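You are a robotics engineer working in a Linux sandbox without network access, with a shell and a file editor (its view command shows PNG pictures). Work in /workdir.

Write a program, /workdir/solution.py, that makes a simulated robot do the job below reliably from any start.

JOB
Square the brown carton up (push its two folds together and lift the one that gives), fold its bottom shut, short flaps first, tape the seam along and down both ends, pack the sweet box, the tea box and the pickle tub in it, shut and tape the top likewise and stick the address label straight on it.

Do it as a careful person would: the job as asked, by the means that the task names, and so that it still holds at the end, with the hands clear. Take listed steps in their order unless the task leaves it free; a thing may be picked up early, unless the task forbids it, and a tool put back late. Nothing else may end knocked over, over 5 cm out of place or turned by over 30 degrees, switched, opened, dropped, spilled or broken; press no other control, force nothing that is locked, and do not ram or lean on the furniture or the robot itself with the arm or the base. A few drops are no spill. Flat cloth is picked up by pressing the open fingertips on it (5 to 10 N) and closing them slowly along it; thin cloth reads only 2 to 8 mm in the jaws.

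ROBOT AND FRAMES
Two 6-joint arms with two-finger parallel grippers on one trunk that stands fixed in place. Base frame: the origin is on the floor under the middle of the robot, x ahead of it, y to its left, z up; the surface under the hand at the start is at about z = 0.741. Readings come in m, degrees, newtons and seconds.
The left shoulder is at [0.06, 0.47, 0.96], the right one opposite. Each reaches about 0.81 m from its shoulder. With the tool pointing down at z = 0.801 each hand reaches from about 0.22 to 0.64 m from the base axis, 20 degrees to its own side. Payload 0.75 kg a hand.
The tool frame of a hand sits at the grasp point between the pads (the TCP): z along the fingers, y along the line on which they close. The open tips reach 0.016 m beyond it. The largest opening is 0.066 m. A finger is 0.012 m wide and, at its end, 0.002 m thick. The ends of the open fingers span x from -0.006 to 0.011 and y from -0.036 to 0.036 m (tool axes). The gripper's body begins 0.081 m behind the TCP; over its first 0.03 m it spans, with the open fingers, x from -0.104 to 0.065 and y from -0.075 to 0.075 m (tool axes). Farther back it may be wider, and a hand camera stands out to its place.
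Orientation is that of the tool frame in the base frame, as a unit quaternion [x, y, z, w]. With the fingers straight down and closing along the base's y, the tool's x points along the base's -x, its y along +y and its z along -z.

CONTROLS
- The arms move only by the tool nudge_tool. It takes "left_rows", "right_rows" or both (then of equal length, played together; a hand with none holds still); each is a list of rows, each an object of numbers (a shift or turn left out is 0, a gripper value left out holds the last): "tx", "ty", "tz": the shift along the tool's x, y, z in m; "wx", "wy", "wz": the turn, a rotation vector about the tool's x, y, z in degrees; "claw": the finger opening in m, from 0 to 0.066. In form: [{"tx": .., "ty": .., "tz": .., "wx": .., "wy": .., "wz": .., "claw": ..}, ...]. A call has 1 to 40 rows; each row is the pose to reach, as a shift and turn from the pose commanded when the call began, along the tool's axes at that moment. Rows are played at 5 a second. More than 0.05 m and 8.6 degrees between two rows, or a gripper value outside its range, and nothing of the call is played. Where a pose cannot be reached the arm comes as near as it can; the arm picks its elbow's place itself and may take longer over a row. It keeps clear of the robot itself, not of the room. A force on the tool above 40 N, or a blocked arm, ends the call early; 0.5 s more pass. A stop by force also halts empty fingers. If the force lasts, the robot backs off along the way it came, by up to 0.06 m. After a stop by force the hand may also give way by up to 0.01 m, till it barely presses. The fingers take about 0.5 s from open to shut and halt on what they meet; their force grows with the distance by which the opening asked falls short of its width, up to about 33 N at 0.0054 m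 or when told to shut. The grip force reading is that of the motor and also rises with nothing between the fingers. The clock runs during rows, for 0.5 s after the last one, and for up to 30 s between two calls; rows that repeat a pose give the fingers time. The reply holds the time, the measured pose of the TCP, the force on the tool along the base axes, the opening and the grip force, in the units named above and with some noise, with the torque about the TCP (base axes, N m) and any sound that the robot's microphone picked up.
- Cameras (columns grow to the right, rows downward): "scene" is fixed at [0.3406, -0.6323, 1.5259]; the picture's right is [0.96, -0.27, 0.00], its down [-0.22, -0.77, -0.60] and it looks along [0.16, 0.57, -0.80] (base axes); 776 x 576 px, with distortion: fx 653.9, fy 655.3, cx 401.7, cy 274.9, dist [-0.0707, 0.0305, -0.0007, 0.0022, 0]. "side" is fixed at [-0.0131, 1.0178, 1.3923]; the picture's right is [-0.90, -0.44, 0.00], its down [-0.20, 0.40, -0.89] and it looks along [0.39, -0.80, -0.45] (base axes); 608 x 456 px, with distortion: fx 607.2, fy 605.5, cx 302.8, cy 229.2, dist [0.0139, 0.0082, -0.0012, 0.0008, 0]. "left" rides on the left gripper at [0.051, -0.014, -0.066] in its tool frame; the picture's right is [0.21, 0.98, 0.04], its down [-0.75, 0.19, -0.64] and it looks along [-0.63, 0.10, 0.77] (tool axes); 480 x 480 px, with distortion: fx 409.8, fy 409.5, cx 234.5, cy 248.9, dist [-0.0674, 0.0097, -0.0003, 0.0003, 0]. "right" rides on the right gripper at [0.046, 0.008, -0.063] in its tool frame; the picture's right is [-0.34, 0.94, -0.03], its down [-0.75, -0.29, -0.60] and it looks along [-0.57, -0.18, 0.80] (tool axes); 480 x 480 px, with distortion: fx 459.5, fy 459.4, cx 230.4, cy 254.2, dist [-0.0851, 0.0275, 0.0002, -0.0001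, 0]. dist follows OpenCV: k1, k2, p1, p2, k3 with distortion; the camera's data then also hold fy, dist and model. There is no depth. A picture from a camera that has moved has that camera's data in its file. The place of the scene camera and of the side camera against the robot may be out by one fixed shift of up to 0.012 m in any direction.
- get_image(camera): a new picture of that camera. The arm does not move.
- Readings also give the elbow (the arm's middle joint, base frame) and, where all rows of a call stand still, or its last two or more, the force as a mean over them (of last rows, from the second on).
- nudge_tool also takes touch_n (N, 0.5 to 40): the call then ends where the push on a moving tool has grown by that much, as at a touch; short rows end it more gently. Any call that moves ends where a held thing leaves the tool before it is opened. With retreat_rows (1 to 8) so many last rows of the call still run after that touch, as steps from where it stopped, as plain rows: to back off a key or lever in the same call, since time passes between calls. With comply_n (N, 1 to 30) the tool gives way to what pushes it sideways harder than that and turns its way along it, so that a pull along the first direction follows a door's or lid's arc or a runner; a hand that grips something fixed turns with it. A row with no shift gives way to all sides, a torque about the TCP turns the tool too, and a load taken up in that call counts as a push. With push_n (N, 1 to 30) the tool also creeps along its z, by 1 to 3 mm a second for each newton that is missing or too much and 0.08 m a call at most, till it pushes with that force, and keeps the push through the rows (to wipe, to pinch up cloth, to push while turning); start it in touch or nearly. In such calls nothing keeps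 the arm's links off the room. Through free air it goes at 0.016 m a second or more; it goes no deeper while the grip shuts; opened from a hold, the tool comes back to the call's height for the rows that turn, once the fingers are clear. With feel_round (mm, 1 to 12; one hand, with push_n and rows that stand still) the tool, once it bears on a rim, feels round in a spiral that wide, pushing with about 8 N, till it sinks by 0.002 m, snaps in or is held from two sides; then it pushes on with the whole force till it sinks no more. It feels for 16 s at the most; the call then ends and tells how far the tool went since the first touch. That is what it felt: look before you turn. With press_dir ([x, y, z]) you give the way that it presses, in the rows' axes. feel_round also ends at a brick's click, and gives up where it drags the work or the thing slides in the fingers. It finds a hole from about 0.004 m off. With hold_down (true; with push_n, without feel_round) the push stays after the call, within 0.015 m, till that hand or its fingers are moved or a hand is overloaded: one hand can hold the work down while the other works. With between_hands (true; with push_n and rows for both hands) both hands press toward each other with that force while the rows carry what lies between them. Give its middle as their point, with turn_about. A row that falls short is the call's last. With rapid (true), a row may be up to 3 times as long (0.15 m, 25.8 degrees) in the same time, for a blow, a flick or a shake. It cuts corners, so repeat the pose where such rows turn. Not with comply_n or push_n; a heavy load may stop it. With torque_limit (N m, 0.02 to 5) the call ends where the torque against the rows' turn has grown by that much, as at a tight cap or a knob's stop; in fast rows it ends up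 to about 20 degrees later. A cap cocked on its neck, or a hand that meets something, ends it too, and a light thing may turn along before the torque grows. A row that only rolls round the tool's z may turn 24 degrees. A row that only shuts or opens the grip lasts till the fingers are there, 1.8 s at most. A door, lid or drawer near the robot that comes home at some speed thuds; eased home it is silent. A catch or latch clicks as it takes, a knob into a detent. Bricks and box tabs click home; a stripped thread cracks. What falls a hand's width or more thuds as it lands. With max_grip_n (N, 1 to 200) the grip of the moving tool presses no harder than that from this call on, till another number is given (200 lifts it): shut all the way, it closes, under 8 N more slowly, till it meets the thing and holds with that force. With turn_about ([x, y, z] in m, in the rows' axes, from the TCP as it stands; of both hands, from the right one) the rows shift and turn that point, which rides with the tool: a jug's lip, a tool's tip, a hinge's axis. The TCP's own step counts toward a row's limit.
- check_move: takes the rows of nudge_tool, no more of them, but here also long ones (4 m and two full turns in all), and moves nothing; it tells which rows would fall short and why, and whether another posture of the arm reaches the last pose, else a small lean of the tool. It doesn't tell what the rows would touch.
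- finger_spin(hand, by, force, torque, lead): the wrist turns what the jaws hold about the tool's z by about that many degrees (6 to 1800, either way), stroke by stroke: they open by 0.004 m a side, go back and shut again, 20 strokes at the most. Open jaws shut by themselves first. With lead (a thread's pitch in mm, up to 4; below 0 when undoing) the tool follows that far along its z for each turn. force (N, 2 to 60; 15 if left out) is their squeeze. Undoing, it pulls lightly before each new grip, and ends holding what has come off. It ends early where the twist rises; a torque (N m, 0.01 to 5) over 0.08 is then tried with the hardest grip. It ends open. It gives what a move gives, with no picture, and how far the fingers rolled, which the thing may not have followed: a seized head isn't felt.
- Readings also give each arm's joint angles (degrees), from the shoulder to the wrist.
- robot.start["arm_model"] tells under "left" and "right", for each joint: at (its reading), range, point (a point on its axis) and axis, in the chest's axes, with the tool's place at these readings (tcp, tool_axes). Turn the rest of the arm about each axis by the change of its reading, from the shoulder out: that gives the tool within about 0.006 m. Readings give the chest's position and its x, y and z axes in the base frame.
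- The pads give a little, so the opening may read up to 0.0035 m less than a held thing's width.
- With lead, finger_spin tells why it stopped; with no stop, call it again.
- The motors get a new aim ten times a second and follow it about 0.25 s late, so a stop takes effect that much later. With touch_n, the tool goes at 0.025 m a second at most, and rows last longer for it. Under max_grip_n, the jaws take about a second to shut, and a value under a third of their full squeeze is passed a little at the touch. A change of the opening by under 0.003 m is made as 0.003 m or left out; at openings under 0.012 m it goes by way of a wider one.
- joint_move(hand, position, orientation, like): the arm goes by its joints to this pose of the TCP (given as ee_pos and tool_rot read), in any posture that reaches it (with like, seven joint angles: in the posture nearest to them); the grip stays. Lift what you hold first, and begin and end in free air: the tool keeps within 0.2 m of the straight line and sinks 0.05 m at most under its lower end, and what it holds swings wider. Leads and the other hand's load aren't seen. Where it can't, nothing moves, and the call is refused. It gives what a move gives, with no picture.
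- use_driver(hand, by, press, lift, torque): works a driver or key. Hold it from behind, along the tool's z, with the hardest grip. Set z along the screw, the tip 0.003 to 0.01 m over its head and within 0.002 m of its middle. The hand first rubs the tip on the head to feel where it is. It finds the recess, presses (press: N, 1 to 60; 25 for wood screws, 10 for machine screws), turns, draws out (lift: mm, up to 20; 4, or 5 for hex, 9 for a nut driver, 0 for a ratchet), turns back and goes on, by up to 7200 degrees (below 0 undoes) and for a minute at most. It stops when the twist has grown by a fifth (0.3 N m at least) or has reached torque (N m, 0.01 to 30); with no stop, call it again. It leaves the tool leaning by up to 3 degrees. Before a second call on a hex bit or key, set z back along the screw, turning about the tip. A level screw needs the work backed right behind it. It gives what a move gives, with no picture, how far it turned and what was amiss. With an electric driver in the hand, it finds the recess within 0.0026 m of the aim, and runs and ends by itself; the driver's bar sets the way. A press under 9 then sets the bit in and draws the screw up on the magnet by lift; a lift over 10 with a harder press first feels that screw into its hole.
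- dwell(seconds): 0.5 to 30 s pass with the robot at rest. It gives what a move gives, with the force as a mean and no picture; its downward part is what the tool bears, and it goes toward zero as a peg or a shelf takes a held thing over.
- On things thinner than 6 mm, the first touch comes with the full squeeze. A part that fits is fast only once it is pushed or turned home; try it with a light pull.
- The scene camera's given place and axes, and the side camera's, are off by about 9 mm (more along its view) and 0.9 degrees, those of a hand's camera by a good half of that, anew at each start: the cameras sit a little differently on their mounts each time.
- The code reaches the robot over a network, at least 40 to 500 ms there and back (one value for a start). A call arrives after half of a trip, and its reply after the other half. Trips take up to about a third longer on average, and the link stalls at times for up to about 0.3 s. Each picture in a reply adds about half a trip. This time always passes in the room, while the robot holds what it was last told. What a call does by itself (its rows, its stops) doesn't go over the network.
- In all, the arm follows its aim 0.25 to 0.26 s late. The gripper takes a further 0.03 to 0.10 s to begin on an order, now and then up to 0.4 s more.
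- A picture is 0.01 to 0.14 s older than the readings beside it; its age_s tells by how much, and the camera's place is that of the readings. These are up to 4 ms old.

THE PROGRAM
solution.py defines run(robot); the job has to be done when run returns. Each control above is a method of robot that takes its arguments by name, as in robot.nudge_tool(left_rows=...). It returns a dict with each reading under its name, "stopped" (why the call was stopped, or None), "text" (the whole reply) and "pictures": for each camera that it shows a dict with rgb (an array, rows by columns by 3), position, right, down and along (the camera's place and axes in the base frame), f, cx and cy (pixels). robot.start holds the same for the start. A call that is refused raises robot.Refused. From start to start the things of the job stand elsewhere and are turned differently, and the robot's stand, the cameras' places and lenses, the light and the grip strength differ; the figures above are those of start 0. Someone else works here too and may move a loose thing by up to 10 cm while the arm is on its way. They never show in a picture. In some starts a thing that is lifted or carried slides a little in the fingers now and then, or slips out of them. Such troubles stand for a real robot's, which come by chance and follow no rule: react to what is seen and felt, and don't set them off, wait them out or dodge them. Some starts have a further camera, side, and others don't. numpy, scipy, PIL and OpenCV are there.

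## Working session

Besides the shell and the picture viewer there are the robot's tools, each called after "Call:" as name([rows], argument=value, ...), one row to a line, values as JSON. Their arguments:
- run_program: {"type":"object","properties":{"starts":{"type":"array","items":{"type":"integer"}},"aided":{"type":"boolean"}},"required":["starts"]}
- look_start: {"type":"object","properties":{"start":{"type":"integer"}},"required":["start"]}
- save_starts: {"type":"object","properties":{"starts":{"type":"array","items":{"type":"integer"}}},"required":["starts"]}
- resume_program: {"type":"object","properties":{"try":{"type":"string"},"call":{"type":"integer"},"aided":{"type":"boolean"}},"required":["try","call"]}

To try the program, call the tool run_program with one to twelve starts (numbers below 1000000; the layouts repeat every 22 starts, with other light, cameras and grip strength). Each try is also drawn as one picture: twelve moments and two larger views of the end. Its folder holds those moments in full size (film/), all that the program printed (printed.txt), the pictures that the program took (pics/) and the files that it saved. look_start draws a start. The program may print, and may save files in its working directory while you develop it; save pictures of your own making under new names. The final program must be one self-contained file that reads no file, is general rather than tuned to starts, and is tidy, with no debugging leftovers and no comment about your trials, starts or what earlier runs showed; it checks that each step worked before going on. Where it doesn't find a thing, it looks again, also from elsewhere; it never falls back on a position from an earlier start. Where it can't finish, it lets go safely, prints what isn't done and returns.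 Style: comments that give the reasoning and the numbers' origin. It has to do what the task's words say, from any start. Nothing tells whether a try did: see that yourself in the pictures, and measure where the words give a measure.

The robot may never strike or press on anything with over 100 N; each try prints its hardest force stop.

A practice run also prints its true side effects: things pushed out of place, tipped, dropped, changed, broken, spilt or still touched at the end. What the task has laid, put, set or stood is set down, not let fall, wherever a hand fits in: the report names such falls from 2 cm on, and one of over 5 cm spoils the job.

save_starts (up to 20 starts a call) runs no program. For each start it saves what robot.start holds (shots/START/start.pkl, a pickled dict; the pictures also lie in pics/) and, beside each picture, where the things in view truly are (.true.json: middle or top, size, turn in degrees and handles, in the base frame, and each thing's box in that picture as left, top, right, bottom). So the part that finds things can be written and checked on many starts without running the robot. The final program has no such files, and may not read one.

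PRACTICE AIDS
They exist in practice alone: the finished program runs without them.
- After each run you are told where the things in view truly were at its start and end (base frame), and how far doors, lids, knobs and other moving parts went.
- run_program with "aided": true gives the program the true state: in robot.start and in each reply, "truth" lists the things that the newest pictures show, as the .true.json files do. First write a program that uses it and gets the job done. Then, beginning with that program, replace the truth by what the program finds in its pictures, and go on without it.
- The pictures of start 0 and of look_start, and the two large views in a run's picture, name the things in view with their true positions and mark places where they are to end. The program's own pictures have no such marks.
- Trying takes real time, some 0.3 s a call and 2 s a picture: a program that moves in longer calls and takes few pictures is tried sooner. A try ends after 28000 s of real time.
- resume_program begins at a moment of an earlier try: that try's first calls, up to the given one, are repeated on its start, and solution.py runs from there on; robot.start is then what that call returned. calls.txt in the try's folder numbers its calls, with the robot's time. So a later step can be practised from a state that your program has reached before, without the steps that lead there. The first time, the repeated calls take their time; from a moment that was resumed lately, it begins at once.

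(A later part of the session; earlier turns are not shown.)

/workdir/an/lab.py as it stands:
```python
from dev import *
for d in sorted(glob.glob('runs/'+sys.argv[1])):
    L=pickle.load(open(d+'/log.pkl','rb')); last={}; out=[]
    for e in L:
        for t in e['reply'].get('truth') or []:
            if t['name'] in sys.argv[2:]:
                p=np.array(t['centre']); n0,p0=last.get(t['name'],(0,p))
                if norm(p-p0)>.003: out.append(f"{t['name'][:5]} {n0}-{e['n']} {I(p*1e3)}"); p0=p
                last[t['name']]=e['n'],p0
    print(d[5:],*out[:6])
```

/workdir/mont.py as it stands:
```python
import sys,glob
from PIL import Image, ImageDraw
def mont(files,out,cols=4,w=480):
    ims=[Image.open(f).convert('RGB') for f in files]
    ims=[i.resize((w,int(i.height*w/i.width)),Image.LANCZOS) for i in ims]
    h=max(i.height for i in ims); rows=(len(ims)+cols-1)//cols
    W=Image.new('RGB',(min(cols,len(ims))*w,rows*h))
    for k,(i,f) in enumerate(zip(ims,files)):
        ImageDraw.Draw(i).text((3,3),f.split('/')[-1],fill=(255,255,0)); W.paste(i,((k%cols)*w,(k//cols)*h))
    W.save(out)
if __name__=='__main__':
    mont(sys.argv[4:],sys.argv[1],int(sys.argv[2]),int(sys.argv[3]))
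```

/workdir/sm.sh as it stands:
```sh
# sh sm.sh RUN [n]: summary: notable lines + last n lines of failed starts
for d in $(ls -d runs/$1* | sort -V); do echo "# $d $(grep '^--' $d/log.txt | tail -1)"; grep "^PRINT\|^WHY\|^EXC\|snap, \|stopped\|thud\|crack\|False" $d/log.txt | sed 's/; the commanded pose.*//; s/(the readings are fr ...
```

Call:
run_program(starts=[74,52,64,47,86,33,90,73,76,81,82,87], aided=true)

```text
start 74: the program ran to its end; ended at 1422 s after 827 calls; force stops 0; side effects: none; picture: runs/081_start74/film.png
truly, at the start (base frame, m): brown carton middle [0.351, -0.248, 0.743], turned -106.0 degrees; sweet box middle [0.34, 0.116, 0.759], turned 96.0 degrees; brown carton inside top [0.308, -0.235, 0.82], turned -106.0 degrees; tea box middle [0.413, 0.008, 0.761], turned 146.0 degrees; pickle tub middle [0.288, -0.042, 0.764], turned -104.0 degrees; address label middle [0.539, -0.07, 0.817], turned -96.0 degrees; leaflet middle [0.577, -0.415, 0.874], turned -99.0 degrees; brown carton back top flap middle [0.395, -0.416, 0.752], turned to 0.0 degrees (shut 90.0, open 0.0); brown carton front top flap middle [0.436, -0.272, 0.743], turned to 0.0 degrees (shut 90.0, open 0.0); brown carton left top flap middle [0.441, -0.242, 0.75], turned to 0.0 degrees (shut 90.0, open 0.0); brown carton back wall middle [0.31, -0.392, 0.752], turned to 178.0 degrees (shut 90.0, open 0.0); brown carton right top flap middle [0.383, -0.444, 0.746], turned to -0.0 degrees (shut 90.0, open 0.0); brown carton left wall middle [0.359, -0.219, 0.75], turned to 2.0 degrees (shut 90.0, open 0.0); brown carton right wall middle [0.301, -0.421, 0.746], turned to 2.0 degrees (shut 90.0, open 0.0); brown carton back bottom flap middle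 [0.224, -0.367, 0.752], turned to 0.0 degrees (shut 90.0, open 0.0); brown carton front bottom flap middle [0.266, -0.223, 0.743], turned to 0.0 degrees (shut 90.0, open 0.0)
truly, at the end (base frame, m): brown carton middle [0.275, -0.2, 0.794], turned 125.0 degrees; sweet box middle [0.375, -0.218, 0.766], turned 33.0 degrees; brown carton inside top [0.338, -0.155, 0.749], turned 125.0 degrees; tea box middle [0.273, -0.122, 0.768], turned 38.0 degrees; pickle tub middle [0.313, -0.177, 0.768], turned -68.0 degrees; address label middle [0.363, -0.141, 0.846], turned -145.0 degrees; brown carton left top flap middle [0.379, -0.212, 0.841], turned to 90.0 degrees (shut 90.0, open 0.0); brown carton front top flap middle [0.307, -0.178, 0.844], turned to 90.2 degrees (shut 90.0, open 0.0); brown carton left wall middle [0.401, -0.243, 0.794], turned to 90.7 degrees (shut 90.0, open 0.0); leaflet middle [0.578, -0.415, 0.874], turned -99.0 degrees
truly, parts that move: brown carton back top flap turns from 90 (shut) to 0 (open) degrees: 0 at the start, -87.4 to 91 on the way, 90.3 at the end; brown carton front top flap turns from 90 (shut) to 0 (open) degrees: 0 at the start, -89.5 to 90.4 on the way, 90.2 at the end; brown carton left top flap turns from 90 (shut) to 0 (open) degrees: 0 at the start, -0.1 to 102.8 on the way, 90 at the end; brown carton back wall turns from 90 (shut) to 0 (open) degrees: 178 at the start, 45 to 178 on the way, 89.3 at the end; brown carton right top flap turns from 90 (shut) to 0 (open) degrees: -0 at the start, -0.1 to 116.8 on the way, 90 at the end; brown carton left wall turns from 90 (shut) to 0 (open) degrees: 2 at the start, 2 to 135 on the way, 90.7 at the end; brown carton right wall turns from 90 (shut) to 0 (open) degrees: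 2 at the start, 2 to 135 on the way, 90.7 at the end; brown carton back bottom flap turns from 90 (shut) to 0 (open) degrees: 0 at the start, -2 to 90.7 on the way, 90 at the end

start 52: the program ran to its end; ended at 1161 s after 703 calls; force stops 1, the hardest at 46 N; side effects: none; picture: runs/081_start52/film.png
truly, at the start (base frame, m): brown carton middle [0.351, -0.248, 0.743], turned -106.0 degrees; sweet box middle [0.34, 0.116, 0.759], turned 96.0 degrees; brown carton inside top [0.308, -0.235, 0.82], turned -106.0 degrees; tea box middle [0.413, 0.008, 0.761], turned 146.0 degrees; pickle tub middle [0.288, -0.042, 0.764], turned -104.0 degrees; address label middle [0.539, -0.07, 0.817], turned -96.0 degrees; brown carton back wall middle [0.31, -0.392, 0.752], turned to 178.0 degrees (shut 90.0, open 0.0); brown carton left bottom flap middle [0.278, -0.195, 0.75], turned to 0.0 degrees (shut 90.0, open 0.0); brown carton left wall middle [0.359, -0.219, 0.75], turned to 2.0 degrees (shut 90.0, open 0.0); brown carton back top flap middle [0.395, -0.416, 0.752], turned to 0.0 degrees (shut 90.0, open 0.0); brown carton back bottom flap middle [0.224, -0.367, 0.752], turned to 0.0 degrees (shut 90.0, open 0.0); brown carton right wall middle [0.301, -0.421, 0.746], turned to 2.0 degrees (shut 90.0, open 0.0); brown carton front top flap middle [0.436, -0.272, 0.743], turned to 0.0 degrees (shut 90.0, open 0.0); brown carton front bottom flap middle [0.266, -0.223, 0.743], turned to 0.0 degrees (shut 90.0, open 0.0); brown carton left top flap middle [0.441, -0.242, 0.75], turned to 0.0 degrees (shut 90.0, open 0.0); brown carton right top flap middle [0.383, -0.444, 0.746], turned to -0.0 degrees (shut 90.0, open 0.0)
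truly, at the end (base frame, m): brown carton middle [0.27, -0.203, 0.794], turned 125.0 degrees; sweet box middle [0.36, -0.221, 0.766], turned 39.0 degrees; brown carton inside top [0.333, -0.159, 0.749], turned 125.0 degrees; tea box middle [0.269, -0.119, 0.768], turned 36.0 degrees; pickle tub middle [0.315, -0.171, 0.768], turned -174.0 degrees; address label middle [0.362, -0.137, 0.846], turned -144.0 degrees; brown carton left top flap middle [0.372, -0.214, 0.841], turned to 90.0 degrees (shut 90.0, open 0.0); brown carton front top flap middle [0.301, -0.181, 0.844], turned to 90.2 degrees (shut 90.0, open 0.0); brown carton left wall middle [0.394, -0.245, 0.794], turned to 89.4 degrees (shut 90.0, open 0.0); leaflet middle [0.577, -0.415, 0.874], turned -99.0 degrees; brown carton back top flap middle [0.363, -0.135, 0.844], turned to 90.3 degrees (shut 90.0, open 0.0)
truly, parts that move: brown carton back wall turns from 90 (shut) to 0 (open) degrees: 178 at the start, 45 to 178 on the way, 90.6 at the end; brown carton left bottom flap turns from 90 (shut) to 0 (open) degrees: 0 at the start, -0.7 to 115.2 on the way, 89.7 at the end; brown carton left wall turns from 90 (shut) to 0 (open) degrees: 2 at the start, 2 to 135 on the way, 89.4 at the end; brown carton back top flap turns from 90 (shut) to 0 (open) degrees: 0 at the start, -85 to 91.1 on the way, 90.3 at the end; brown carton back bottom flap turns from 90 (shut) to 0 (open) degrees: 0 at the start, -0.2 to 90.8 on the way, 90 at the end; brown carton right wall turns from 90 (shut) to 0 (open) degrees: 2 at the start, 2 to 135 on the way, 89.4 at the end; brown carton front top flap turns from 90 (shut) to 0 (open) degrees: 0 at the start, -88.4 to 90.3 on the way, 90.2 at the end; brown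 carton front bottom flap turns from 90 (shut) to 0 (open) degrees: 0 at the start, -0.8 to 90.4 on the way, 90 at the end

start 64: the program ran to its end; ended at 1039 s after 621 calls; force stops 1, the hardest at 45 N; side effects: none; picture: runs/081_start64/film.png
truly, at the start (base frame, m): brown carton middle [0.361, -0.283, 0.733], turned -121.0 degrees; sweet box middle [0.32, -0.027, 0.748], turned 55.0 degrees; brown carton inside top [0.323, -0.26, 0.809], turned -121.0 degrees; tea box middle [0.398, -0.07, 0.75], turned -12.0 degrees; pickle tub middle [0.434, 0.127, 0.751], turned -97.0 degrees; address label middle [0.55, -0.024, 0.806], turned -84.0 degrees; brown carton back wall middle [0.283, -0.411, 0.742], turned to 178.0 degrees (shut 90.0, open 0.0); brown carton back top flap middle [0.359, -0.457, 0.742], turned to 0.0 degrees (shut 90.0, open 0.0); brown carton left wall middle [0.376, -0.257, 0.739], turned to 2.0 degrees (shut 90.0, open 0.0); brown carton right wall middle [0.268, -0.437, 0.735], turned to 2.0 degrees (shut 90.0, open 0.0); brown carton front top flap middle [0.437, -0.329, 0.733], turned to 0.0 degrees (shut 90.0, open 0.0); brown carton back bottom flap middle [0.207, -0.365, 0.742], turned to 0.0 degrees (shut 90.0, open 0.0); brown carton left top flap middle [0.449, -0.301, 0.739], turned to 0.0 degrees (shut 90.0, open 0.0); brown carton right top flap middle [0.34, -0.481, 0.735], turned to -0.0 degrees (shut 90.0, open 0.0); brown carton front bottom flap middle [0.285, -0.237, 0.733], turned to 0.0 degrees (shut 90.0, open 0.0); brown carton left bottom flap middle [0.304, -0.213, 0.739], turned to 0.0 degrees (shut 90.0, open 0.0)
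truly, at the end (base frame, m): brown carton middle [0.352, -0.219, 0.783], turned 149.0 degrees; sweet box middle [0.439, -0.201, 0.755], turned 63.0 degrees; tea box middle [0.31, -0.142, 0.757], turned -117.0 degrees; pickle tub middle [0.373, -0.185, 0.754], turned 10.0 degrees; address label middle [0.415, -0.123, 0.836], turned -120.0 degrees; brown carton front top flap middle [0.372, -0.186, 0.834], turned to 90.2 degrees (shut 90.0, open 0.0); brown carton left top flap middle [0.45, -0.188, 0.83], turned to 90.0 degrees (shut 90.0, open 0.0)
truly, parts that move: brown carton back wall turns from 90 (shut) to 0 (open) degrees: 178 at the start, 45 to 178 on the way, 90.3 at the end; brown carton back top flap turns from 90 (shut) to 0 (open) degrees: 0 at the start, -87.5 to 91.2 on the way, 90.3 at the end; brown carton left wall turns from 90 (shut) to 0 (open) degrees: 2 at the start, 2 to 135 on the way, 89.7 at the end; brown carton right wall turns from 90 (shut) to 0 (open) degrees: 2 at the start, 2 to 135 on the way, 89.7 at the end; brown carton front top flap turns from 90 (shut) to 0 (open) degrees: 0 at the start, -91.1 to 90.3 on the way, 90.2 at the end; brown carton back bottom flap turns from 90 (shut) to 0 (open) degrees: 0 at the start, -31.7 to 90.3 on the way, 90 at the end; brown carton left top flap turns from 90 (shut) to 0 (open) degrees: 0 at the start, -1.7 to 105.2 on the way, 90 at the end; brown carton right top flap turns from 90 (shut) to 0 (open) degrees: -0 at the start, -0.9 to 115.4 on the way, 90 at the end

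start 47: the program ran to its end; ended at 1063 s after 582 calls; force stops 0; side effects: none; picture: runs/081_start47/film.png
truly, at the start (base frame, m): brown carton middle [0.405, -0.103, 0.749], turned -92.0 degrees; sweet box middle [0.532, 0.273, 0.765], turned 119.0 degrees; brown carton inside top [0.36, -0.101, 0.825], turned -92.0 degrees; tea box middle [0.41, 0.282, 0.767], turned 162.0 degrees; pickle tub middle [0.332, 0.08, 0.769], turned -4.0 degrees; address label middle [0.646, 0.107, 0.822], turned -111.0 degrees; brown carton left bottom flap middle [0.321, -0.069, 0.755], turned to 0.0 degrees (shut 90.0, open 0.0); brown carton front bottom flap middle [0.316, -0.099, 0.749], turned to 0.0 degrees (shut 90.0, open 0.0); brown carton back bottom flap middle [0.31, -0.249, 0.758], turned to 0.0 degrees (shut 90.0, open 0.0); brown carton left wall middle [0.406, -0.072, 0.755], turned to 2.0 degrees (shut 90.0, open 0.0); brown carton back wall middle [0.399, -0.252, 0.758], turned to 178.0 degrees (shut 90.0, open 0.0); brown carton right bottom flap middle [0.313, -0.279, 0.751], turned to -0.0 degrees (shut 90.0, open 0.0); brown carton right wall middle [0.397, -0.283, 0.751], turned to 2.0 degrees (shut 90.0, open 0.0); brown carton left top flap middle [0.491, -0.076, 0.755], turned to 0.0 degrees (shut 90.0, open 0.0); brown carton front top flap middle [0.493, -0.106, 0.749], turned to 0.0 degrees (shut 90.0, open 0.0); brown carton back top flap middle [0.487, -0.256, 0.758], turned to 0.0 degrees (shut 90.0, open 0.0)
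truly, at the end (base frame, m): brown carton middle [0.371, -0.112, 0.799], turned 153.0 degrees; sweet box middle [0.461, -0.084, 0.772], turned 63.0 degrees; brown carton inside top [0.405, -0.043, 0.755], turned 153.0 degrees; tea box middle [0.328, -0.037, 0.774], turned 65.0 degrees; pickle tub middle [0.393, -0.066, 0.772], turned 13.0 degrees; address label middle [0.423, -0.015, 0.852], turned -117.0 degrees; red tape gun middle [0.44, -0.452, 0.776], turned 23.0 degrees
truly, parts that move: brown carton left bottom flap turns from 90 (shut) to 0 (open) degrees: 0 at the start, -0.1 to 116.5 on the way, 89.7 at the end; brown carton front bottom flap turns from 90 (shut) to 0 (open) degrees: 0 at the start, -1 to 90.4 on the way, 90 at the end; brown carton back bottom flap turns from 90 (shut) to 0 (open) degrees: 0 at the start, -25 to 90.8 on the way, 90 at the end; brown carton left wall turns from 90 (shut) to 0 (open) degrees: 2 at the start, 2 to 135 on the way, 87.8 at the end; brown carton back wall turns from 90 (shut) to 0 (open) degrees: 178 at the start, 45 to 178 on the way, 92.2 at the end; brown carton right bottom flap turns from 90 (shut) to 0 (open) degrees: -0 at the start, -0 to 102.5 on the way, 89.7 at the end; brown carton right wall turns from 90 (shut) to 0 (open) degrees: 2 at the start, 2 to 135 on the way, 87.8 at the end; brown carton left top flap turns from 90 (shut) to 0 (open) degrees: 0 at the start, -1.5 to 106.3 on the way, 90 at the end

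start 86: the program ran to its end; ended at 888 s after 625 calls; force stops 1, the hardest at 40 N; side effects: none; picture: runs/081_start86/film.png
truly, at the start (base frame, m): brown carton middle [0.361, -0.283, 0.733], turned -121.0 degrees; sweet box middle [0.32, -0.027, 0.748], turned 55.0 degrees; brown carton inside top [0.323, -0.26, 0.809], turned -121.0 degrees; tea box middle [0.398, -0.07, 0.75], turned -12.0 degrees; pickle tub middle [0.434, 0.127, 0.751], turned -97.0 degrees; address label middle [0.55, -0.024, 0.806], turned -84.0 degrees; brown carton left wall middle [0.376, -0.257, 0.739], turned to 2.0 degrees (shut 90.0, open 0.0); brown carton left top flap middle [0.449, -0.301, 0.739], turned to 0.0 degrees (shut 90.0, open 0.0); brown carton front top flap middle [0.437, -0.329, 0.733], turned to 0.0 degrees (shut 90.0, open 0.0); brown carton back wall middle [0.283, -0.411, 0.742], turned to 178.0 degrees (shut 90.0, open 0.0); brown carton back top flap middle [0.359, -0.457, 0.742], turned to 0.0 degrees (shut 90.0, open 0.0); brown carton left bottom flap middle [0.304, -0.213, 0.739], turned to 0.0 degrees (shut 90.0, open 0.0); brown carton front bottom flap middle [0.285, -0.237, 0.733], turned to 0.0 degrees (shut 90.0, open 0.0); brown carton back bottom flap middle [0.207, -0.365, 0.742], turned to 0.0 degrees (shut 90.0, open 0.0); roti cloth middle [0.509, 0.331, 0.749], its own corners [[0.521, 0.373, 0.731], [0.536, 0.305, 0.731], [0.435, 0.273, 0.733], [0.477, 0.383, 0.762]], 17% lying open; red tape gun middle [0.37, -0.64, 0.76], turned 4.0 degrees
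truly, at the end (base frame, m): brown carton middle [0.332, -0.195, 0.857], turned -34.0 degrees; sweet box middle [0.546, 0.145, 0.748], turned 145.0 degrees; brown carton inside top [0.375, -0.131, 0.902], turned -34.0 degrees; tea box middle [0.341, 0.365, 0.75], turned -165.0 degrees; pickle tub middle [0.68, 0.329, 0.751], turned 5.0 degrees; address label middle [0.55, -0.024, 0.806], turned -84.0 degrees; brown carton front bottom flap middle [0.353, -0.164, 0.908], turned to 90.3 degrees (shut 90.0, open 0.0); brown carton right bottom flap middle [0.433, -0.169, 0.904], turned to 90.0 degrees (shut 90.0, open 0.0); brown carton right wall middle [0.464, -0.191, 0.857], turned to 89.3 degrees (shut 90.0, open 0.0); brown carton left bottom flap middle [0.318, -0.094, 0.904], turned to 90.0 degrees (shut 90.0, open 0.0); brown carton back bottom flap middle [0.397, -0.1, 0.908], turned to 90.3 degrees (shut 90.0, open 0.0)
truly, parts that move: brown carton left wall turns from 90 (shut) to 0 (open) degrees: 2 at the start, 2 to 135 on the way, 89.3 at the end; brown carton left top flap turns from 90 (shut) to 0 (open) degrees: 0 at the start, -1.4 to 0 on the way, -1.1 at the end; brown carton front top flap turns from 90 (shut) to 0 (open) degrees: 0 at the start, -1 to 4.1 on the way, 1.6 at the end; brown carton back wall turns from 90 (shut) to 0 (open) degrees: 178 at the start, 45 to 178 on the way, 90.7 at the end; brown carton back top flap turns from 90 (shut) to 0 (open) degrees: 0 at the start, -2.4 to 3 on the way, -0.9 at the end; brown carton left bottom flap turns from 90 (shut) to 0 (open) degrees: 0 at the start, -0.1 to 116.1 on the way, 90 at the end; brown carton front bottom flap turns from 90 (shut) to 0 (open) degrees: 0 at the start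, -1.1 to 90.4 on the way, 90.3 at the end; brown carton back bottom flap turns from 90 (shut) to 0 (open) degrees: 0 at the start, -16.1 to 90.8 on the way, 90.3 at the end

start 33: the program ran to its end; ended at 1053 s after 647 calls; force stops 0; side effects: none; picture: runs/081_start33/film.png
truly, at the start (base frame, m): brown carton middle [0.301, -0.249, 0.745], turned -80.0 degrees; sweet box middle [0.328, 0.031, 0.76], turned -95.0 degrees; brown carton inside top [0.258, -0.256, 0.821], turned -80.0 degrees; tea box middle [0.39, -0.083, 0.762], turned -127.0 degrees; pickle tub middle [0.402, 0.139, 0.764], turned 158.0 degrees; address label middle [0.588, -0.056, 0.818], turned -94.0 degrees; brown carton right top flap middle [0.416, -0.412, 0.747], turned to -0.0 degrees (shut 90.0, open 0.0); brown carton back top flap middle [0.414, -0.381, 0.754], turned to 0.0 degrees (shut 90.0, open 0.0); brown carton back wall middle [0.327, -0.396, 0.754], turned to 178.0 degrees (shut 90.0, open 0.0); red tape gun middle [0.311, -0.605, 0.772], turned -43.0 degrees; brown carton back bottom flap middle [0.239, -0.411, 0.754], turned to 0.0 degrees (shut 90.0, open 0.0); leaflet middle [0.679, -0.404, 0.876], turned -109.0 degrees; brown carton front top flap middle [0.389, -0.234, 0.745], turned to 0.0 degrees (shut 90.0, open 0.0); brown carton left top flap middle [0.38, -0.205, 0.751], turned to 0.0 degrees (shut 90.0, open 0.0); brown carton left wall middle [0.296, -0.219, 0.751], turned to 2.0 degrees (shut 90.0, open 0.0); brown carton front bottom flap middle [0.214, -0.263, 0.745], turned to 0.0 degrees (shut 90.0, open 0.0)
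truly, at the end (base frame, m): brown carton middle [0.344, -0.203, 0.795], turned 148.0 degrees; sweet box middle [0.431, -0.186, 0.767], turned -117.0 degrees; tea box middle [0.309, -0.12, 0.769], turned -122.0 degrees; pickle tub middle [0.362, -0.168, 0.768], turned -142.0 degrees; address label middle [0.402, -0.11, 0.848], turned -120.0 degrees; brown carton front top flap middle [0.364, -0.17, 0.846], turned to 90.2 degrees (shut 90.0, open 0.0); red tape gun middle [0.326, -0.608, 0.772], turned -41.0 degrees; brown carton left top flap middle [0.441, -0.174, 0.842], turned to 90.0 degrees (shut 90.0, open 0.0)
truly, parts that move: brown carton right top flap turns from 90 (shut) to 0 (open) degrees: -0 at the start, -0 to 115.8 on the way, 90 at the end; brown carton back top flap turns from 90 (shut) to 0 (open) degrees: 0 at the start, -89.9 to 90.7 on the way, 90.3 at the end; brown carton back wall turns from 90 (shut) to 0 (open) degrees: 178 at the start, 45 to 178 on the way, 91.3 at the end; brown carton back bottom flap turns from 90 (shut) to 0 (open) degrees: 0 at the start, -13.1 to 90.9 on the way, 90 at the end; brown carton front top flap turns from 90 (shut) to 0 (open) degrees: 0 at the start, -87.6 to 90.4 on the way, 90.2 at the end; brown carton left top flap turns from 90 (shut) to 0 (open) degrees: 0 at the start, -1.4 to 102.5 on the way, 90 at the end; brown carton left wall turns from 90 (shut) to 0 (open) degrees: 2 at the start, 2 to 135 on the way, 88.7 at the end; brown carton front bottom flap turns from 90 (shut) to 0 (open) degrees: 0 at the start, -1.4 to 90.4 on the way, 90 at the end

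start 90: the program ran to its end; ended at 1000 s after 596 calls; force stops 0; side effects: none; picture: runs/081_start90/film.png
truly, at the start (base frame, m): brown carton middle [0.401, -0.193, 0.748], turned -75.0 degrees; sweet box middle [0.331, -0.009, 0.765], turned 146.0 degrees; brown carton inside top [0.358, -0.204, 0.824], turned -75.0 degrees; tea box middle [0.418, 0.049, 0.767], turned -93.0 degrees; pickle tub middle [0.377, 0.201, 0.766], turned 176.0 degrees; address label middle [0.532, 0.028, 0.821], turned -98.0 degrees; brown carton back bottom flap middle [0.353, -0.36, 0.757], turned to 0.0 degrees (shut 90.0, open 0.0); brown carton back wall middle [0.439, -0.338, 0.757], turned to 178.0 degrees (shut 90.0, open 0.0); label feeder middle [0.558, 0.024, 0.783], turned -98.0 degrees; brown carton right bottom flap middle [0.365, -0.388, 0.75], turned to -0.0 degrees (shut 90.0, open 0.0); brown carton front bottom flap middle [0.315, -0.215, 0.748], turned to 0.0 degrees (shut 90.0, open 0.0); brown carton right wall middle [0.447, -0.367, 0.75], turned to 2.0 degrees (shut 90.0, open 0.0); brown carton left bottom flap middle [0.311, -0.185, 0.754], turned to 0.0 degrees (shut 90.0, open 0.0); brown carton left wall middle [0.394, -0.164, 0.754], turned to 2.0 degrees (shut 90.0, open 0.0); brown carton back top flap middle [0.525, -0.315, 0.757], turned to 0.0 degrees (shut 90.0, open 0.0); brown carton left top flap middle [0.476, -0.142, 0.754], turned to 0.0 degrees (shut 90.0, open 0.0)
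truly, at the end (base frame, m): brown carton middle [0.361, -0.188, 0.798], turned 154.0 degrees; sweet box middle [0.449, -0.17, 0.772], turned 65.0 degrees; brown carton inside top [0.395, -0.12, 0.754], turned 154.0 degrees; tea box middle [0.315, -0.11, 0.774], turned -113.0 degrees; pickle tub middle [0.382, -0.147, 0.77], turned -177.0 degrees; address label middle [0.411, -0.093, 0.851], turned -115.0 degrees; roti cloth middle [0.431, 0.421, 0.765], its own corners [[0.432, 0.465, 0.747], [0.464, 0.404, 0.747], [0.376, 0.346, 0.749], [0.386, 0.463, 0.777]], 17% lying open; brown carton front top flap middle [0.378, -0.154, 0.849], turned to 90.2 degrees (shut 90.0, open 0.0)
truly, parts that move: brown carton back bottom flap turns from 90 (shut) to 0 (open) degrees: 0 at the start, -23 to 90.7 on the way, 90 at the end; brown carton back wall turns from 90 (shut) to 0 (open) degrees: 178 at the start, 45 to 178 on the way, 92.5 at the end; brown carton right bottom flap turns from 90 (shut) to 0 (open) degrees: -0 at the start, -0 to 101.8 on the way, 89.7 at the end; brown carton front bottom flap turns from 90 (shut) to 0 (open) degrees: 0 at the start, -1.5 to 90.6 on the way, 90 at the end; brown carton right wall turns from 90 (shut) to 0 (open) degrees: 2 at the start, 2 to 135 on the way, 87.5 at the end; brown carton left bottom flap turns from 90 (shut) to 0 (open) degrees: 0 at the start, 0 to 116.6 on the way, 89.7 at the end; brown carton left wall turns from 90 (shut) to 0 (open) degrees: 2 at the start, 2 to 135 on the way, 87.5 at the end; brown carton back top flap turns from 90 (shut) to 0 (open) degrees: 0 at the start, -90.2 to 90.4 on the way, 90.3 at the end

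start 73: the program ran to its end; ended at 1158 s after 633 calls; force stops 0; side effects: none; picture: runs/081_start73/film.png
truly, at the start (base frame, m): brown carton middle [0.36, -0.242, 0.747], turned -69.0 degrees; sweet box middle [0.501, -0.094, 0.763], turned 16.0 degrees; brown carton inside top [0.318, -0.257, 0.823], turned -69.0 degrees; tea box middle [0.351, 0.102, 0.765], turned -169.0 degrees; pickle tub middle [0.323, 0.021, 0.767], turned -96.0 degrees; address label middle [0.506, 0.092, 0.82], turned -59.0 degrees; brown carton back wall middle [0.414, -0.382, 0.756], turned to 178.0 degrees (shut 90.0, open 0.0); brown carton back top flap middle [0.497, -0.35, 0.756], turned to 0.0 degrees (shut 90.0, open 0.0); label feeder middle [0.529, 0.106, 0.782], turned -59.0 degrees; brown carton right wall middle [0.424, -0.41, 0.749], turned to 2.0 degrees (shut 90.0, open 0.0); brown carton right top flap middle [0.504, -0.379, 0.749], turned to -0.0 degrees (shut 90.0, open 0.0); brown carton left top flap middle [0.429, -0.183, 0.753], turned to 0.0 degrees (shut 90.0, open 0.0); brown carton left wall middle [0.349, -0.213, 0.753], turned to 2.0 degrees (shut 90.0, open 0.0); brown carton back bottom flap middle [0.331, -0.413, 0.756], turned to 0.0 degrees (shut 90.0, open 0.0); brown carton right bottom flap middle [0.345, -0.44, 0.749], turned to -0.0 degrees (shut 90.0, open 0.0); brown carton front top flap middle [0.443, -0.21, 0.747], turned to 0.0 degrees (shut 90.0, open 0.0)
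truly, at the end (base frame, m): brown carton middle [0.37, -0.155, 0.797], turned 162.0 degrees; sweet box middle [0.453, -0.112, 0.771], turned 76.0 degrees; brown carton inside top [0.393, -0.082, 0.753], turned 162.0 degrees; tea box middle [0.327, -0.066, 0.773], turned -110.0 degrees; pickle tub middle [0.381, -0.129, 0.77], turned -59.0 degrees; address label middle [0.405, -0.05, 0.85], turned -105.0 degrees; roti cloth middle [0.437, 0.401, 0.764], its own corners [[0.441, 0.444, 0.746], [0.469, 0.381, 0.746], [0.377, 0.33, 0.748], [0.395, 0.445, 0.776]], 17% lying open; red tape gun middle [0.448, -0.599, 0.774], turned 7.0 degrees
truly, parts that move: brown carton back wall turns from 90 (shut) to 0 (open) degrees: 178 at the start, 45 to 178 on the way, 91.4 at the end; brown carton back top flap turns from 90 (shut) to 0 (open) degrees: 0 at the start, -89 to 90.4 on the way, 90.3 at the end; brown carton right wall turns from 90 (shut) to 0 (open) degrees: 2 at the start, 2 to 135 on the way, 88.6 at the end; brown carton right top flap turns from 90 (shut) to 0 (open) degrees: -0 at the start, -0.2 to 115.6 on the way, 90 at the end; brown carton left top flap turns from 90 (shut) to 0 (open) degrees: 0 at the start, -1.4 to 98 on the way, 90 at the end; brown carton left wall turns from 90 (shut) to 0 (open) degrees: 2 at the start, 2 to 135 on the way, 88.6 at the end; brown carton back bottom flap turns from 90 (shut) to 0 (open) degrees: 0 at the start, -21.2 to 91 on the way, 90 at the end; brown carton right bottom flap turns from 90 (shut) to 0 (open) degrees: -0 at the start, -0 to 104.4 on the way, 89.7 at the end

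start 76: the program ran to its end; ended at 1142 s after 615 calls; force stops 0; side effects: none; picture: runs/081_start76/film.png
truly, at the start (base frame, m): brown carton middle [0.44, -0.124, 0.75], turned -70.0 degrees; sweet box middle [0.347, 0.195, 0.767], turned 82.0 degrees; brown carton inside top [0.398, -0.139, 0.826], turned -70.0 degrees; tea box middle [0.506, 0.201, 0.769], turned -98.0 degrees; pickle tub middle [0.495, 0.109, 0.769], turned -91.0 degrees; address label middle [0.652, 0.166, 0.823], turned -78.0 degrees; brown carton left bottom flap middle [0.35, -0.124, 0.756], turned to 0.0 degrees (shut 90.0, open 0.0); brown carton front bottom flap middle [0.356, -0.154, 0.75], turned to 0.0 degrees (shut 90.0, open 0.0); brown carton left wall middle [0.43, -0.096, 0.756], turned to 2.0 degrees (shut 90.0, open 0.0); roti cloth middle [0.454, 0.512, 0.767], its own corners [[0.451, 0.555, 0.749], [0.489, 0.497, 0.749], [0.406, 0.432, 0.751], [0.406, 0.549, 0.779]], 17% lying open; brown carton left top flap middle [0.51, -0.067, 0.756], turned to 0.0 degrees (shut 90.0, open 0.0); brown carton back bottom flap middle [0.408, -0.295, 0.759], turned to 0.0 degrees (shut 90.0, open 0.0); brown carton front top flap middle [0.524, -0.094, 0.75], turned to 0.0 degrees (shut 90.0, open 0.0); brown carton back wall middle [0.491, -0.265, 0.759], turned to 178.0 degrees (shut 90.0, open 0.0); brown carton right bottom flap middle [0.421, -0.322, 0.752], turned to -0.0 degrees (shut 90.0, open 0.0); brown carton right wall middle [0.501, -0.293, 0.752], turned to 2.0 degrees (shut 90.0, open 0.0)
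truly, at the end (base frame, m): brown carton middle [0.418, -0.107, 0.8], turned 147.0 degrees; sweet box middle [0.509, -0.096, 0.774], turned 58.0 degrees; brown carton inside top [0.459, -0.042, 0.756], turned 147.0 degrees; tea box middle [0.384, -0.024, 0.776], turned -122.0 degrees; pickle tub middle [0.441, -0.076, 0.773], turned -119.0 degrees; address label middle [0.479, -0.015, 0.853], turned -122.0 degrees; roti cloth middle [0.454, 0.512, 0.767], its own corners [[0.451, 0.555, 0.749], [0.489, 0.497, 0.749], [0.406, 0.432, 0.751], [0.406, 0.549, 0.779]], 17% lying open
truly, parts that move: brown carton left bottom flap turns from 90 (shut) to 0 (open) degrees: 0 at the start, 0 to 116.5 on the way, 89.7 at the end; brown carton front bottom flap turns from 90 (shut) to 0 (open) degrees: 0 at the start, -1.4 to 90.4 on the way, 90 at the end; brown carton left wall turns from 90 (shut) to 0 (open) degrees: 2 at the start, 2 to 135 on the way, 88.9 at the end; brown carton left top flap turns from 90 (shut) to 0 (open) degrees: 0 at the start, -1.5 to 105.9 on the way, 90 at the end; brown carton back bottom flap turns from 90 (shut) to 0 (open) degrees: 0 at the start, -20.9 to 91 on the way, 90 at the end; brown carton front top flap turns from 90 (shut) to 0 (open) degrees: 0 at the start, -89.9 to 90.4 on the way, 90.2 at the end; brown carton back wall turns from 90 (shut) to 0 (open) degrees: 178 at the start, 45 to 178 on the way, 91.1 at the end; brown carton right bottom flap turns from 90 (shut) to 0 (open) degrees: -0 at the start, -0 to 102.1 on the way, 89.7 at the end

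start 81: the program ran to its end; ended at 1008 s after 598 calls; force stops 0; side effects: none; picture: runs/081_start81/film.png
truly, at the start (base frame, m): brown carton middle [0.351, -0.146, 0.735], turned -84.0 degrees; sweet box middle [0.375, 0.042, 0.752], turned -143.0 degrees; brown carton inside top [0.307, -0.15, 0.811], turned -84.0 degrees; tea box middle [0.327, 0.159, 0.754], turned -35.0 degrees; pickle tub middle [0.533, 0.236, 0.754], turned 150.0 degrees; address label middle [0.486, 0.125, 0.808], turned -105.0 degrees; brown carton back wall middle [0.367, -0.295, 0.744], turned to 178.0 degrees (shut 90.0, open 0.0); brown carton left wall middle [0.348, -0.116, 0.741], turned to 2.0 degrees (shut 90.0, open 0.0); brown carton back top flap middle [0.455, -0.286, 0.744], turned to 0.0 degrees (shut 90.0, open 0.0); brown carton back bottom flap middle [0.278, -0.304, 0.744], turned to 0.0 degrees (shut 90.0, open 0.0); brown carton front top flap middle [0.44, -0.136, 0.735], turned to 0.0 degrees (shut 90.0, open 0.0); brown carton left top flap middle [0.433, -0.107, 0.741], turned to 0.0 degrees (shut 90.0, open 0.0); brown carton front bottom flap middle [0.263, -0.155, 0.735], turned to 0.0 degrees (shut 90.0, open 0.0); brown carton left bottom flap middle [0.264, -0.124, 0.741], turned to 0.0 degrees (shut 90.0, open 0.0); label feeder middle [0.511, 0.119, 0.77], turned -105.0 degrees; red tape gun middle [0.432, -0.483, 0.762], turned 13.0 degrees
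truly, at the end (base frame, m): brown carton middle [0.363, -0.114, 0.785], turned 154.0 degrees; sweet box middle [0.453, -0.092, 0.759], turned 67.0 degrees; tea box middle [0.324, -0.027, 0.761], turned 65.0 degrees; pickle tub middle [0.381, -0.076, 0.757], turned 122.0 degrees; address label middle [0.415, -0.016, 0.838], turned -115.0 degrees; red tape gun middle [0.453, -0.477, 0.762], turned 22.0 degrees
truly, parts that move: brown carton back wall turns from 90 (shut) to 0 (open) degrees: 178 at the start, 45 to 178 on the way, 91.9 at the end; brown carton left wall turns from 90 (shut) to 0 (open) degrees: 2 at the start, 2 to 135 on the way, 88.1 at the end; brown carton back top flap turns from 90 (shut) to 0 (open) degrees: 0 at the start, -86.3 to 91 on the way, 90.3 at the end; brown carton back bottom flap turns from 90 (shut) to 0 (open) degrees: 0 at the start, -23.5 to 90.8 on the way, 90 at the end; brown carton front top flap turns from 90 (shut) to 0 (open) degrees: 0 at the start, -85.5 to 90.4 on the way, 90.2 at the end; brown carton left top flap turns from 90 (shut) to 0 (open) degrees: 0 at the start, -1.5 to 102.2 on the way, 90 at the end; brown carton front bottom flap turns from 90 (shut) to 0 (open) degrees: 0 at the start, -1.2 to 90.4 on the way, 90 at the end; brown carton left bottom flap turns from 90 (shut) to 0 (open) degrees: 0 at the start, -0.3 to 116.6 on the way, 89.7 at the end

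start 82: the program ran to its end; ended at 1246 s after 668 calls; force stops 0; side effects: none; picture: runs/081_start82/film.png
truly, at the start (base frame, m): brown carton middle [0.504, -0.144, 0.734], turned -103.0 degrees; sweet box middle [0.345, 0.173, 0.75], turned -94.0 degrees; brown carton inside top [0.461, -0.134, 0.811], turned -103.0 degrees; tea box middle [0.336, 0.026, 0.752], turned -63.0 degrees; pickle tub middle [0.407, 0.035, 0.752], turned 170.0 degrees; address label middle [0.514, 0.153, 0.808], turned -80.0 degrees; brown carton back bottom flap middle [0.384, -0.27, 0.743], turned to 0.0 degrees (shut 90.0, open 0.0); brown carton right bottom flap middle [0.381, -0.3, 0.737], turned to -0.0 degrees (shut 90.0, open 0.0); brown carton back wall middle [0.471, -0.29, 0.743], turned to 178.0 degrees (shut 90.0, open 0.0); brown carton front bottom flap middle [0.418, -0.124, 0.734], turned to 0.0 degrees (shut 90.0, open 0.0); brown carton left bottom flap middle [0.428, -0.095, 0.741], turned to 0.0 degrees (shut 90.0, open 0.0); label feeder middle [0.539, 0.158, 0.77], turned -80.0 degrees; brown carton left wall middle [0.511, -0.114, 0.741], turned to 2.0 degrees (shut 90.0, open 0.0); brown carton back top flap middle [0.557, -0.31, 0.743], turned to 0.0 degrees (shut 90.0, open 0.0); brown carton front top flap middle [0.591, -0.164, 0.734], turned to 0.0 degrees (shut 90.0, open 0.0); brown carton left top flap middle [0.594, -0.133, 0.741], turned to 0.0 degrees (shut 90.0, open 0.0)
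truly, at the end (base frame, m): brown carton middle [0.372, -0.115, 0.785], turned 155.0 degrees; sweet box middle [0.463, -0.083, 0.757], turned -112.0 degrees; brown carton inside top [0.404, -0.045, 0.74], turned 155.0 degrees; tea box middle [0.333, -0.031, 0.759], turned -116.0 degrees; pickle tub middle [0.391, -0.077, 0.756], turned -124.0 degrees; address label middle [0.418, -0.015, 0.837], turned -114.0 degrees; roti cloth middle [0.373, 0.451, 0.751], its own corners [[0.369, 0.494, 0.733], [0.408, 0.437, 0.733], [0.328, 0.37, 0.735], [0.324, 0.487, 0.763]], 17% lying open
truly, parts that move: brown carton back bottom flap turns from 90 (shut) to 0 (open) degrees: 0 at the start, -20.5 to 90.9 on the way, 90 at the end; brown carton right bottom flap turns from 90 (shut) to 0 (open) degrees: -0 at the start, -0 to 102.9 on the way, 89.7 at the end; brown carton back wall turns from 90 (shut) to 0 (open) degrees: 178 at the start, 45 to 178 on the way, 91.6 at the end; brown carton front bottom flap turns from 90 (shut) to 0 (open) degrees: 0 at the start, -0.9 to 90.4 on the way, 90 at the end; brown carton left bottom flap turns from 90 (shut) to 0 (open) degrees: 0 at the start, 0 to 116.4 on the way, 89.7 at the end; brown carton left wall turns from 90 (shut) to 0 (open) degrees: 2 at the start, 2 to 135 on the way, 88.4 at the end; brown carton back top flap turns from 90 (shut) to 0 (open) degrees: 0 at the start, -88.2 to 90.9 on the way, 90.3 at the end; brown carton front top flap turns from 90 (shut) to 0 (open) degrees: 0 at the start, -87.7 to 90.4 on the way, 90.2 at the end

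start 87: the program ran to its end; ended at 322 s after 236 calls; force stops 0; side effects: none; picture: runs/081_start87/film.png
truly, at the start (base frame, m): brown carton middle [0.412, -0.101, 0.74], turned -104.0 degrees; sweet box middle [0.361, 0.136, 0.755], turned 71.0 degrees; brown carton inside top [0.368, -0.09, 0.817], turned -104.0 degrees; tea box middle [0.436, 0.068, 0.757], turned -66.0 degrees; pickle tub middle [0.507, 0.195, 0.759], turned 113.0 degrees; address label middle [0.586, 0.118, 0.813], turned -104.0 degrees; brown carton left bottom flap middle [0.337, -0.05, 0.747], turned to 0.0 degrees (shut 90.0, open 0.0); brown carton front bottom flap middle [0.326, -0.079, 0.74], turned to 0.0 degrees (shut 90.0, open 0.0); brown carton left wall middle [0.419, -0.071, 0.747], turned to 2.0 degrees (shut 90.0, open 0.0); brown carton back bottom flap middle [0.288, -0.224, 0.749], turned to 0.0 degrees (shut 90.0, open 0.0); label feeder middle [0.612, 0.111, 0.776], turned -104.0 degrees; brown carton right bottom flap middle [0.284, -0.254, 0.743], turned to -0.0 degrees (shut 90.0, open 0.0); brown carton back wall middle [0.374, -0.246, 0.749], turned to 178.0 degrees (shut 90.0, open 0.0); brown carton left top flap middle [0.501, -0.093, 0.747], turned to 0.0 degrees (shut 90.0, open 0.0); brown carton right wall middle [0.367, -0.275, 0.743], turned to 2.0 degrees (shut 90.0, open 0.0); brown carton front top flap middle [0.498, -0.123, 0.74], turned to 0.0 degrees (shut 90.0, open 0.0)
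truly, at the end (base frame, m): brown carton middle [0.412, -0.101, 0.74], turned -104.0 degrees; sweet box middle [0.403, 0.316, 0.755], turned 10.0 degrees; brown carton inside top [0.368, -0.09, 0.817], turned -104.0 degrees; tea box middle [0.432, 0.068, 0.757], turned -63.0 degrees; pickle tub middle [0.581, 0.254, 0.759], turned 114.0 degrees; address label middle [0.586, 0.118, 0.813], turned -104.0 degrees; red tape gun middle [0.374, -0.494, 0.767], turned 36.0 degrees
truly, parts that move: brown carton left bottom flap turns from 90 (shut) to 0 (open) degrees: 0 at the start, 0 to 0 on the way, 0 at the end; brown carton front bottom flap turns from 90 (shut) to 0 (open) degrees: 0 at the start, 0 to 0 on the way, 0 at the end; brown carton left wall turns from 90 (shut) to 0 (open) degrees: 2 at the start, 2 to 2 on the way, 2 at the end; brown carton back bottom flap turns from 90 (shut) to 0 (open) degrees: 0 at the start, 0 to 0 on the way, 0 at the end; brown carton right bottom flap turns from 90 (shut) to 0 (open) degrees: -0 at the start, -0 to -0 on the way, -0 at the end; brown carton back wall turns from 90 (shut) to 0 (open) degrees: 178 at the start, 178 to 178 on the way, 178 at the end; brown carton left top flap turns from 90 (shut) to 0 (open) degrees: 0 at the start, 0 to 0 on the way, 0 at the end; brown carton right wall turns from 90 (shut) to 0 (open) degrees: 2 at the start, 2 to 2 on the way, 2 at the end
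```

```bash
cd /workdir; sh sm.sh 081 260 | grep -v "snap, rip\|^share" | head -70
```

```text
# runs/081_start33 -- tidying up
# runs/081_start47 -- tidying up
# runs/081_start52 -- tidying up
TEXT 544 ['stopped in row 29 (right hand): the force on the tool passed its limit at 46 N 
PRINT 544 Trouble with shutting the top: a move was stopped: stopped in row 29 (right hand): the force on the tool passed its limit at 46 N  | shut>shut_long>fold ['self.body.move_both({arm: [arm.pressing(pose, force, tip) for pose, fo']
# runs/081_start64 -- tidying up
TEXT 493 ['stopped in row 29 (right hand): the force on the tool passed its limit at 45 N 
PRINT 493 Trouble with shutting the top: a move was stopped: stopped in row 29 (right hand): the force on the tool passed its limit at 45 N  | shut>shut_long>fold ['self.body.move_both({arm: [arm.pressing(pose, force, tip) for pose, fo']
# runs/081_start73 -- tidying up
# runs/081_start74 -- tidying up
TEXT 213 ['stopped in row 28 (right hand): the arm was blocked (hand on something outside)
TEXT 248 ['stopped in row 8 (right hand): the held thing left the tool
PRINT 315 Trouble with squaring it up: the first short flap does not stay in | square ["raise Failed('the first short flap does not stay in')"]
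PRINT 363 Trouble with squaring it up: the first short flap does not stay in | square ["raise Failed('the first short flap does not stay in')"]
# runs/081_start76 -- tidying up
# runs/081_start81 -- tidying up
# runs/081_start82 -- tidying up
TEXT 130 ['stopped in row 6 (left hand): the held thing left the tool
PRINT 130 the pickle tub slipped out of the hand; trying again | take ['body.move(arm, [over, above])']
# runs/081_start86 -- taping the bottom
TEXT 308 ['heard: thud', 'stopped (right hand): the held thing left the tool
PRINT 308 the tape gun slipped out of the hand; trying again | lay_strip>put_back ['self.body.begin(Move(arm.hand, arm.width, [(0, [over, low])], touches=']
PRINT 372 Trouble with taping the bottom: the tape gun is not where it seems to be | tape>persist>lay_strip>take_gun>approach ["raise Failed(f'the {thing.name} is not where it seems to be')"]
TEXT 440 ['stopped in row 5 (right hand): the force on the tool passed its limit at 40 N 
PRINT 440 the fingers came down on the tape gun; trying again | lay_strip>take_gun>grasp ["raise Missed(f'the fingers came down on the {thing.name}')"]
PRINT 478 Trouble with taping the bottom: the tape gun is not where it seems to be | tape>persist>lay_strip>take_gun>approach ["raise Failed(f'the {thing.name} is not where it seems to be')"]
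PRINT 524 Trouble with taping the bottom: the tape gun is not where it seems to be | tape>persist>lay_strip>take_gun>approach ["raise Failed(f'the {thing.name} is not where it seems to be')"]
PRINT 613 Trouble with taping the bottom: the tape gun is not where it seems to be | tape>persist>lay_strip>take_gun>approach ["raise Failed(f'the {thing.name} is not where it seems to be')"]
EXC gave up
# runs/081_start87 -- making room
PRINT 116 Trouble with making room: the tea box has caught on something | clear>put_aside>set_down ["raise Failed(f'the {arm.holding.name} has caught on something')"]
PRINT 152 Trouble with making room: the tea box has caught on something | clear>put_aside>set_down ["raise Failed(f'the {arm.holding.name} has caught on something')"]
PRINT 188 Trouble with making room: the tea box has caught on something | clear>put_aside>set_down ["raise Failed(f'the {arm.holding.name} has caught on something')"]
PRINT 224 Trouble with making room: the tea box has caught on something | clear>put_aside>set_down ["raise Failed(f'the {arm.holding.name} has caught on something')"]
EXC gave up
# runs/081_start90 -- tidying up
TEXT 395 ['stopped in row 6 (left hand): the held thing left the tool
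PRINT 395 the pickle tub slipped out of the hand; trying again | put_in>take ['body.move(arm, [over, above])']
```

```bash
cd /workdir && ./py an/calls.py 081_start87/ 100 118 both | cut -c1-200; ls runs/081_start87/p | tr '\n' ' ' | cut -c1-600; ls runs/081_start87/film; grep -n "spot #\|confirm #" runs/081_start86/log.txt | head -20
```

```text
100 j l0 [418,110,829] F[-4,6,0] w66 r0 [231,-508,985] F[1,-1,-3] w66 C[412,-101,740] y-104 t0 w2 [0,0,0,0]  
101 d l0 [418,110,829] F[-5,5,1] w66 r0 [231,-508,985] F[1,-1,-3] w66 C[412,-101,740] y-104 t0 w2 [0,0,0,0]  
102 g left C[412,-101,740] y-104 t0 w2 [0,0,0,0]  
103 n l5 [436,66,795] F[-4,5,1] w66 r0 [231,-508,985] F[1,-1,-2] w66 C[412,-101,740] y-104 t0 w2 [0,?,0,0]  
104 d l0 [436,66,795] F[-5,6,1] w66 r0 [231,-508,985] F[1,-1,-3] w66 C[412,-101,740] y-104 t0 w2 [0,?,0,0]  
105 g left C[412,-101,740] y-104 t0 w2 [0,?,0,0]  
106 n l2 [437,65,793] F[-6,6,1] w66 r0 [231,-508,985] F[1,0,-3] w66 C[412,-101,740] y-104 t0 w2 [0,?,0,0]  
107 n l4 [439,62,761] F[1,-1,3] w66 r0 [231,-508,985] F[1,0,-2] w66 C[412,-101,740] y-104 t0 w2 [0,?,0,0]  
108 n l2 [435,65,756] F[4,-3,-1] w66 r0 [231,-508,985] F[1,-1,-3] w66 C[412,-101,740] y-104 t0 w2 [0,?,0,0]  
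109 n l4 [435,65,755] F[2,-2,0] w46 r0 [231,-508,985] F[1,-1,-2] w66 C[412,-101,740] y-104 t0 w2 [0,?,0,0]  
110 n l6 [414,107,825] F[4,-6,-2] w46 r0 [231,-508,985] F[0,-1,-2] w66 C[412,-101,740] y-104 t0 w2 [0,0,0,0]  
111 j l0 [410,138,846] F[7,-5,-2] w46 r0 [231,-508,985] F[1,-1,-2] w66 C[412,-101,740] y-104 t0 w2 [0,0,0,0]  
112 j l0 [550,286,828] F[-7,4,0] w46 r0 [231,-508,985] F[1,-2,-3] w66 C[412,-101,740] y-104 t0 w2 [?,0,?,0]  
113 n l4 [597,269,794] F[-9,4,2] w46 r0 [231,-508,985] F[2,-1,-2] w66 C[412,-101,740] y-104 t0 w2 [?,0,?,0]  
114 n l3 [606,266,787] F[-1,1,14] w46 r0 [231,-508,985] F[1,-2,-2] w66 C[412,-101,740] y-104 t0 w2 [?,0,?,0]  
115 n l2 [604,267,779] F[7,-2,14] w46 r0 [231,-508,985] F[1,-1,-3] w66 C[412,-101,740] y-104 t0 w2 [?,0,?,0]  
116 n l4 [605,266,778] F[-8,4,25] w46 r0 [231,-508,985] F[0,0,-2] w66 C[412,-101,740] y-104 t0 w2 [?,0,?,0]  
117 n l2 [606,266,779] F[5,-2,5] w46 r0 [231,-508,985] F[1,-1,-2] w66 C[412,-101,740] y-104 t0 w2 [?,0,?,0]  
118 n l4 [589,273,791] F[8,-3,-5] w46 r0 [231,-508,985] F[1,-1,-2] w66 C[412,-101,740] y-104 t0 w2 [?,0,?,0]  
001_scene.png 002_scene.png 005_left.png 008_right.png 009_scene.png 012_right.png 015_right.png 018_right.png 021_right.png 024_right.png 027_right.png 030_right.png 031_scene.png 035_left.png 038_left.png 041_left.png 044_left.png 047_left.png 050_left.png 053_left.png 054_scene.png 057_left.png 060_left.png 063_left.png 066_right.png 067_scene.png 080_right.png 081_scene.png 084_left.png 087_left.png 102_left.png 105_left.png 131_left.png 134_right.png 135_scene.png 138_left.png 141_left.png 167_left.png 170_right.png 171_scene.png 174_left.png 177_left.png 203_left.png 206_right.png 207_sc
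00_0s.png
01_8s.png
02_32s.png
03_46s.png
04_81s.png
05_103s.png
06_135s.png
07_168s.png
08_200s.png
09_235s.png
10_278s.png
11_322s.png
36:confirm #270 tape gun True ERR [-1,11] 4
49:spot #317 tape gun True ERR [6,-2] -15
51:confirm #328 tape gun True ERR [-21,0] -6
52:confirm #331 tape gun False
53:spot #337 tape gun False
54:spot #341 tape gun True
55:confirm #345 tape gun False
56:spot #350 tape gun False
57:spot #354 tape gun True
58:confirm #359 tape gun True ERR [-24,-1] -5
59:confirm #362 tape gun False
60:spot #368 tape gun False
61:spot #372 tape gun True
65:confirm #397 tape gun False
66:spot #402 tape gun False
67:spot #406 tape gun True
68:confirm #411 tape gun True ERR [-21,0] -6
69:confirm #414 tape gun False
70:spot #420 tape gun False
71:spot #424 tape gun True
```

```bash
cd /workdir && grep -v "^TEXT\|^[0-9]" runs/081_start87/log.txt | head -20 | cut -c1-200; ./py an/lab.py '081_start87' 'pickle tub' 'sweet box' 'tea box' | cut -c1-400; python3 mont.py v/a.png 3 520 runs/081_start87/p/{054,081,135}_scene.png runs/081_start86/p/3{17,28,31}_*.png; ls runs/081_start86/p | awk -F_ '$1>305 && $1<345' | tr '\n' ' '
```

```text
== CK s0 #0 t=0.0
-- finding the things
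gauge [-1,2,0] -0.3
== CK s1 #63 t=81.8
-- planning where to work
spot #67 tape gun True ERR [-2,-2] 4
bottom [400,-60,-25] bend [400,-60,-65] flat [440,-140,-72] fill [380,-20,5] top [400,-40,-25]
== CK s2 #81 t=103.6
-- making room
share 87 pink 1.0 38 49 
share 105 green 1.0 42 49 
PRINT 116 Trouble with making room: the tea box has caught on something | clear>put_aside>set_down ["raise Failed(f'the {arm.holding.name} has caught on something')"]
track #135 v3 6s share 0.90 moved [0,0,0] 0 corner 2 flaps [] | ERR [0,0,0] 0.0 true corner 2 tilt 0 flaps []
share 141 green 1.0 43 49 
PRINT 152 Trouble with making room: the tea box has caught on something | clear>put_aside>set_down ["raise Failed(f'the {arm.holding.name} has caught on something')"]
track #171 v3 5s share 0.90 moved [0,0,0] -0 corner 2 flaps [] | ERR [0,0,0] -0.0 true corner 2 tilt 0 flaps []
share 177 green 1.0 44 49 
PRINT 188 Trouble with making room: the tea box has caught on something | clear>put_aside>set_down ["raise Failed(f'the {arm.holding.name} has caught on something')"]
track #207 v3 4s share 0.91 moved [0,0,0] 0 corner 2 flaps [] | ERR [0,0,0] -0.0 true corner 2 tilt 0 flaps []
share 213 green 1.0 41 49 
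081_start87 sweet 90-91 [358,137,755] sweet 91-92 [374,183,822] sweet 92-93 [450,325,828] sweet 93-94 [403,316,791] sweet 94-95 [403,316,770] sweet 96-97 [403,316,756]
316_right.png 317_scene.png 322_right.png 323_scene.png 328_right.png 331_right.png 336_right.png 337_scene.png 340_right.png 341_scene.png 
```

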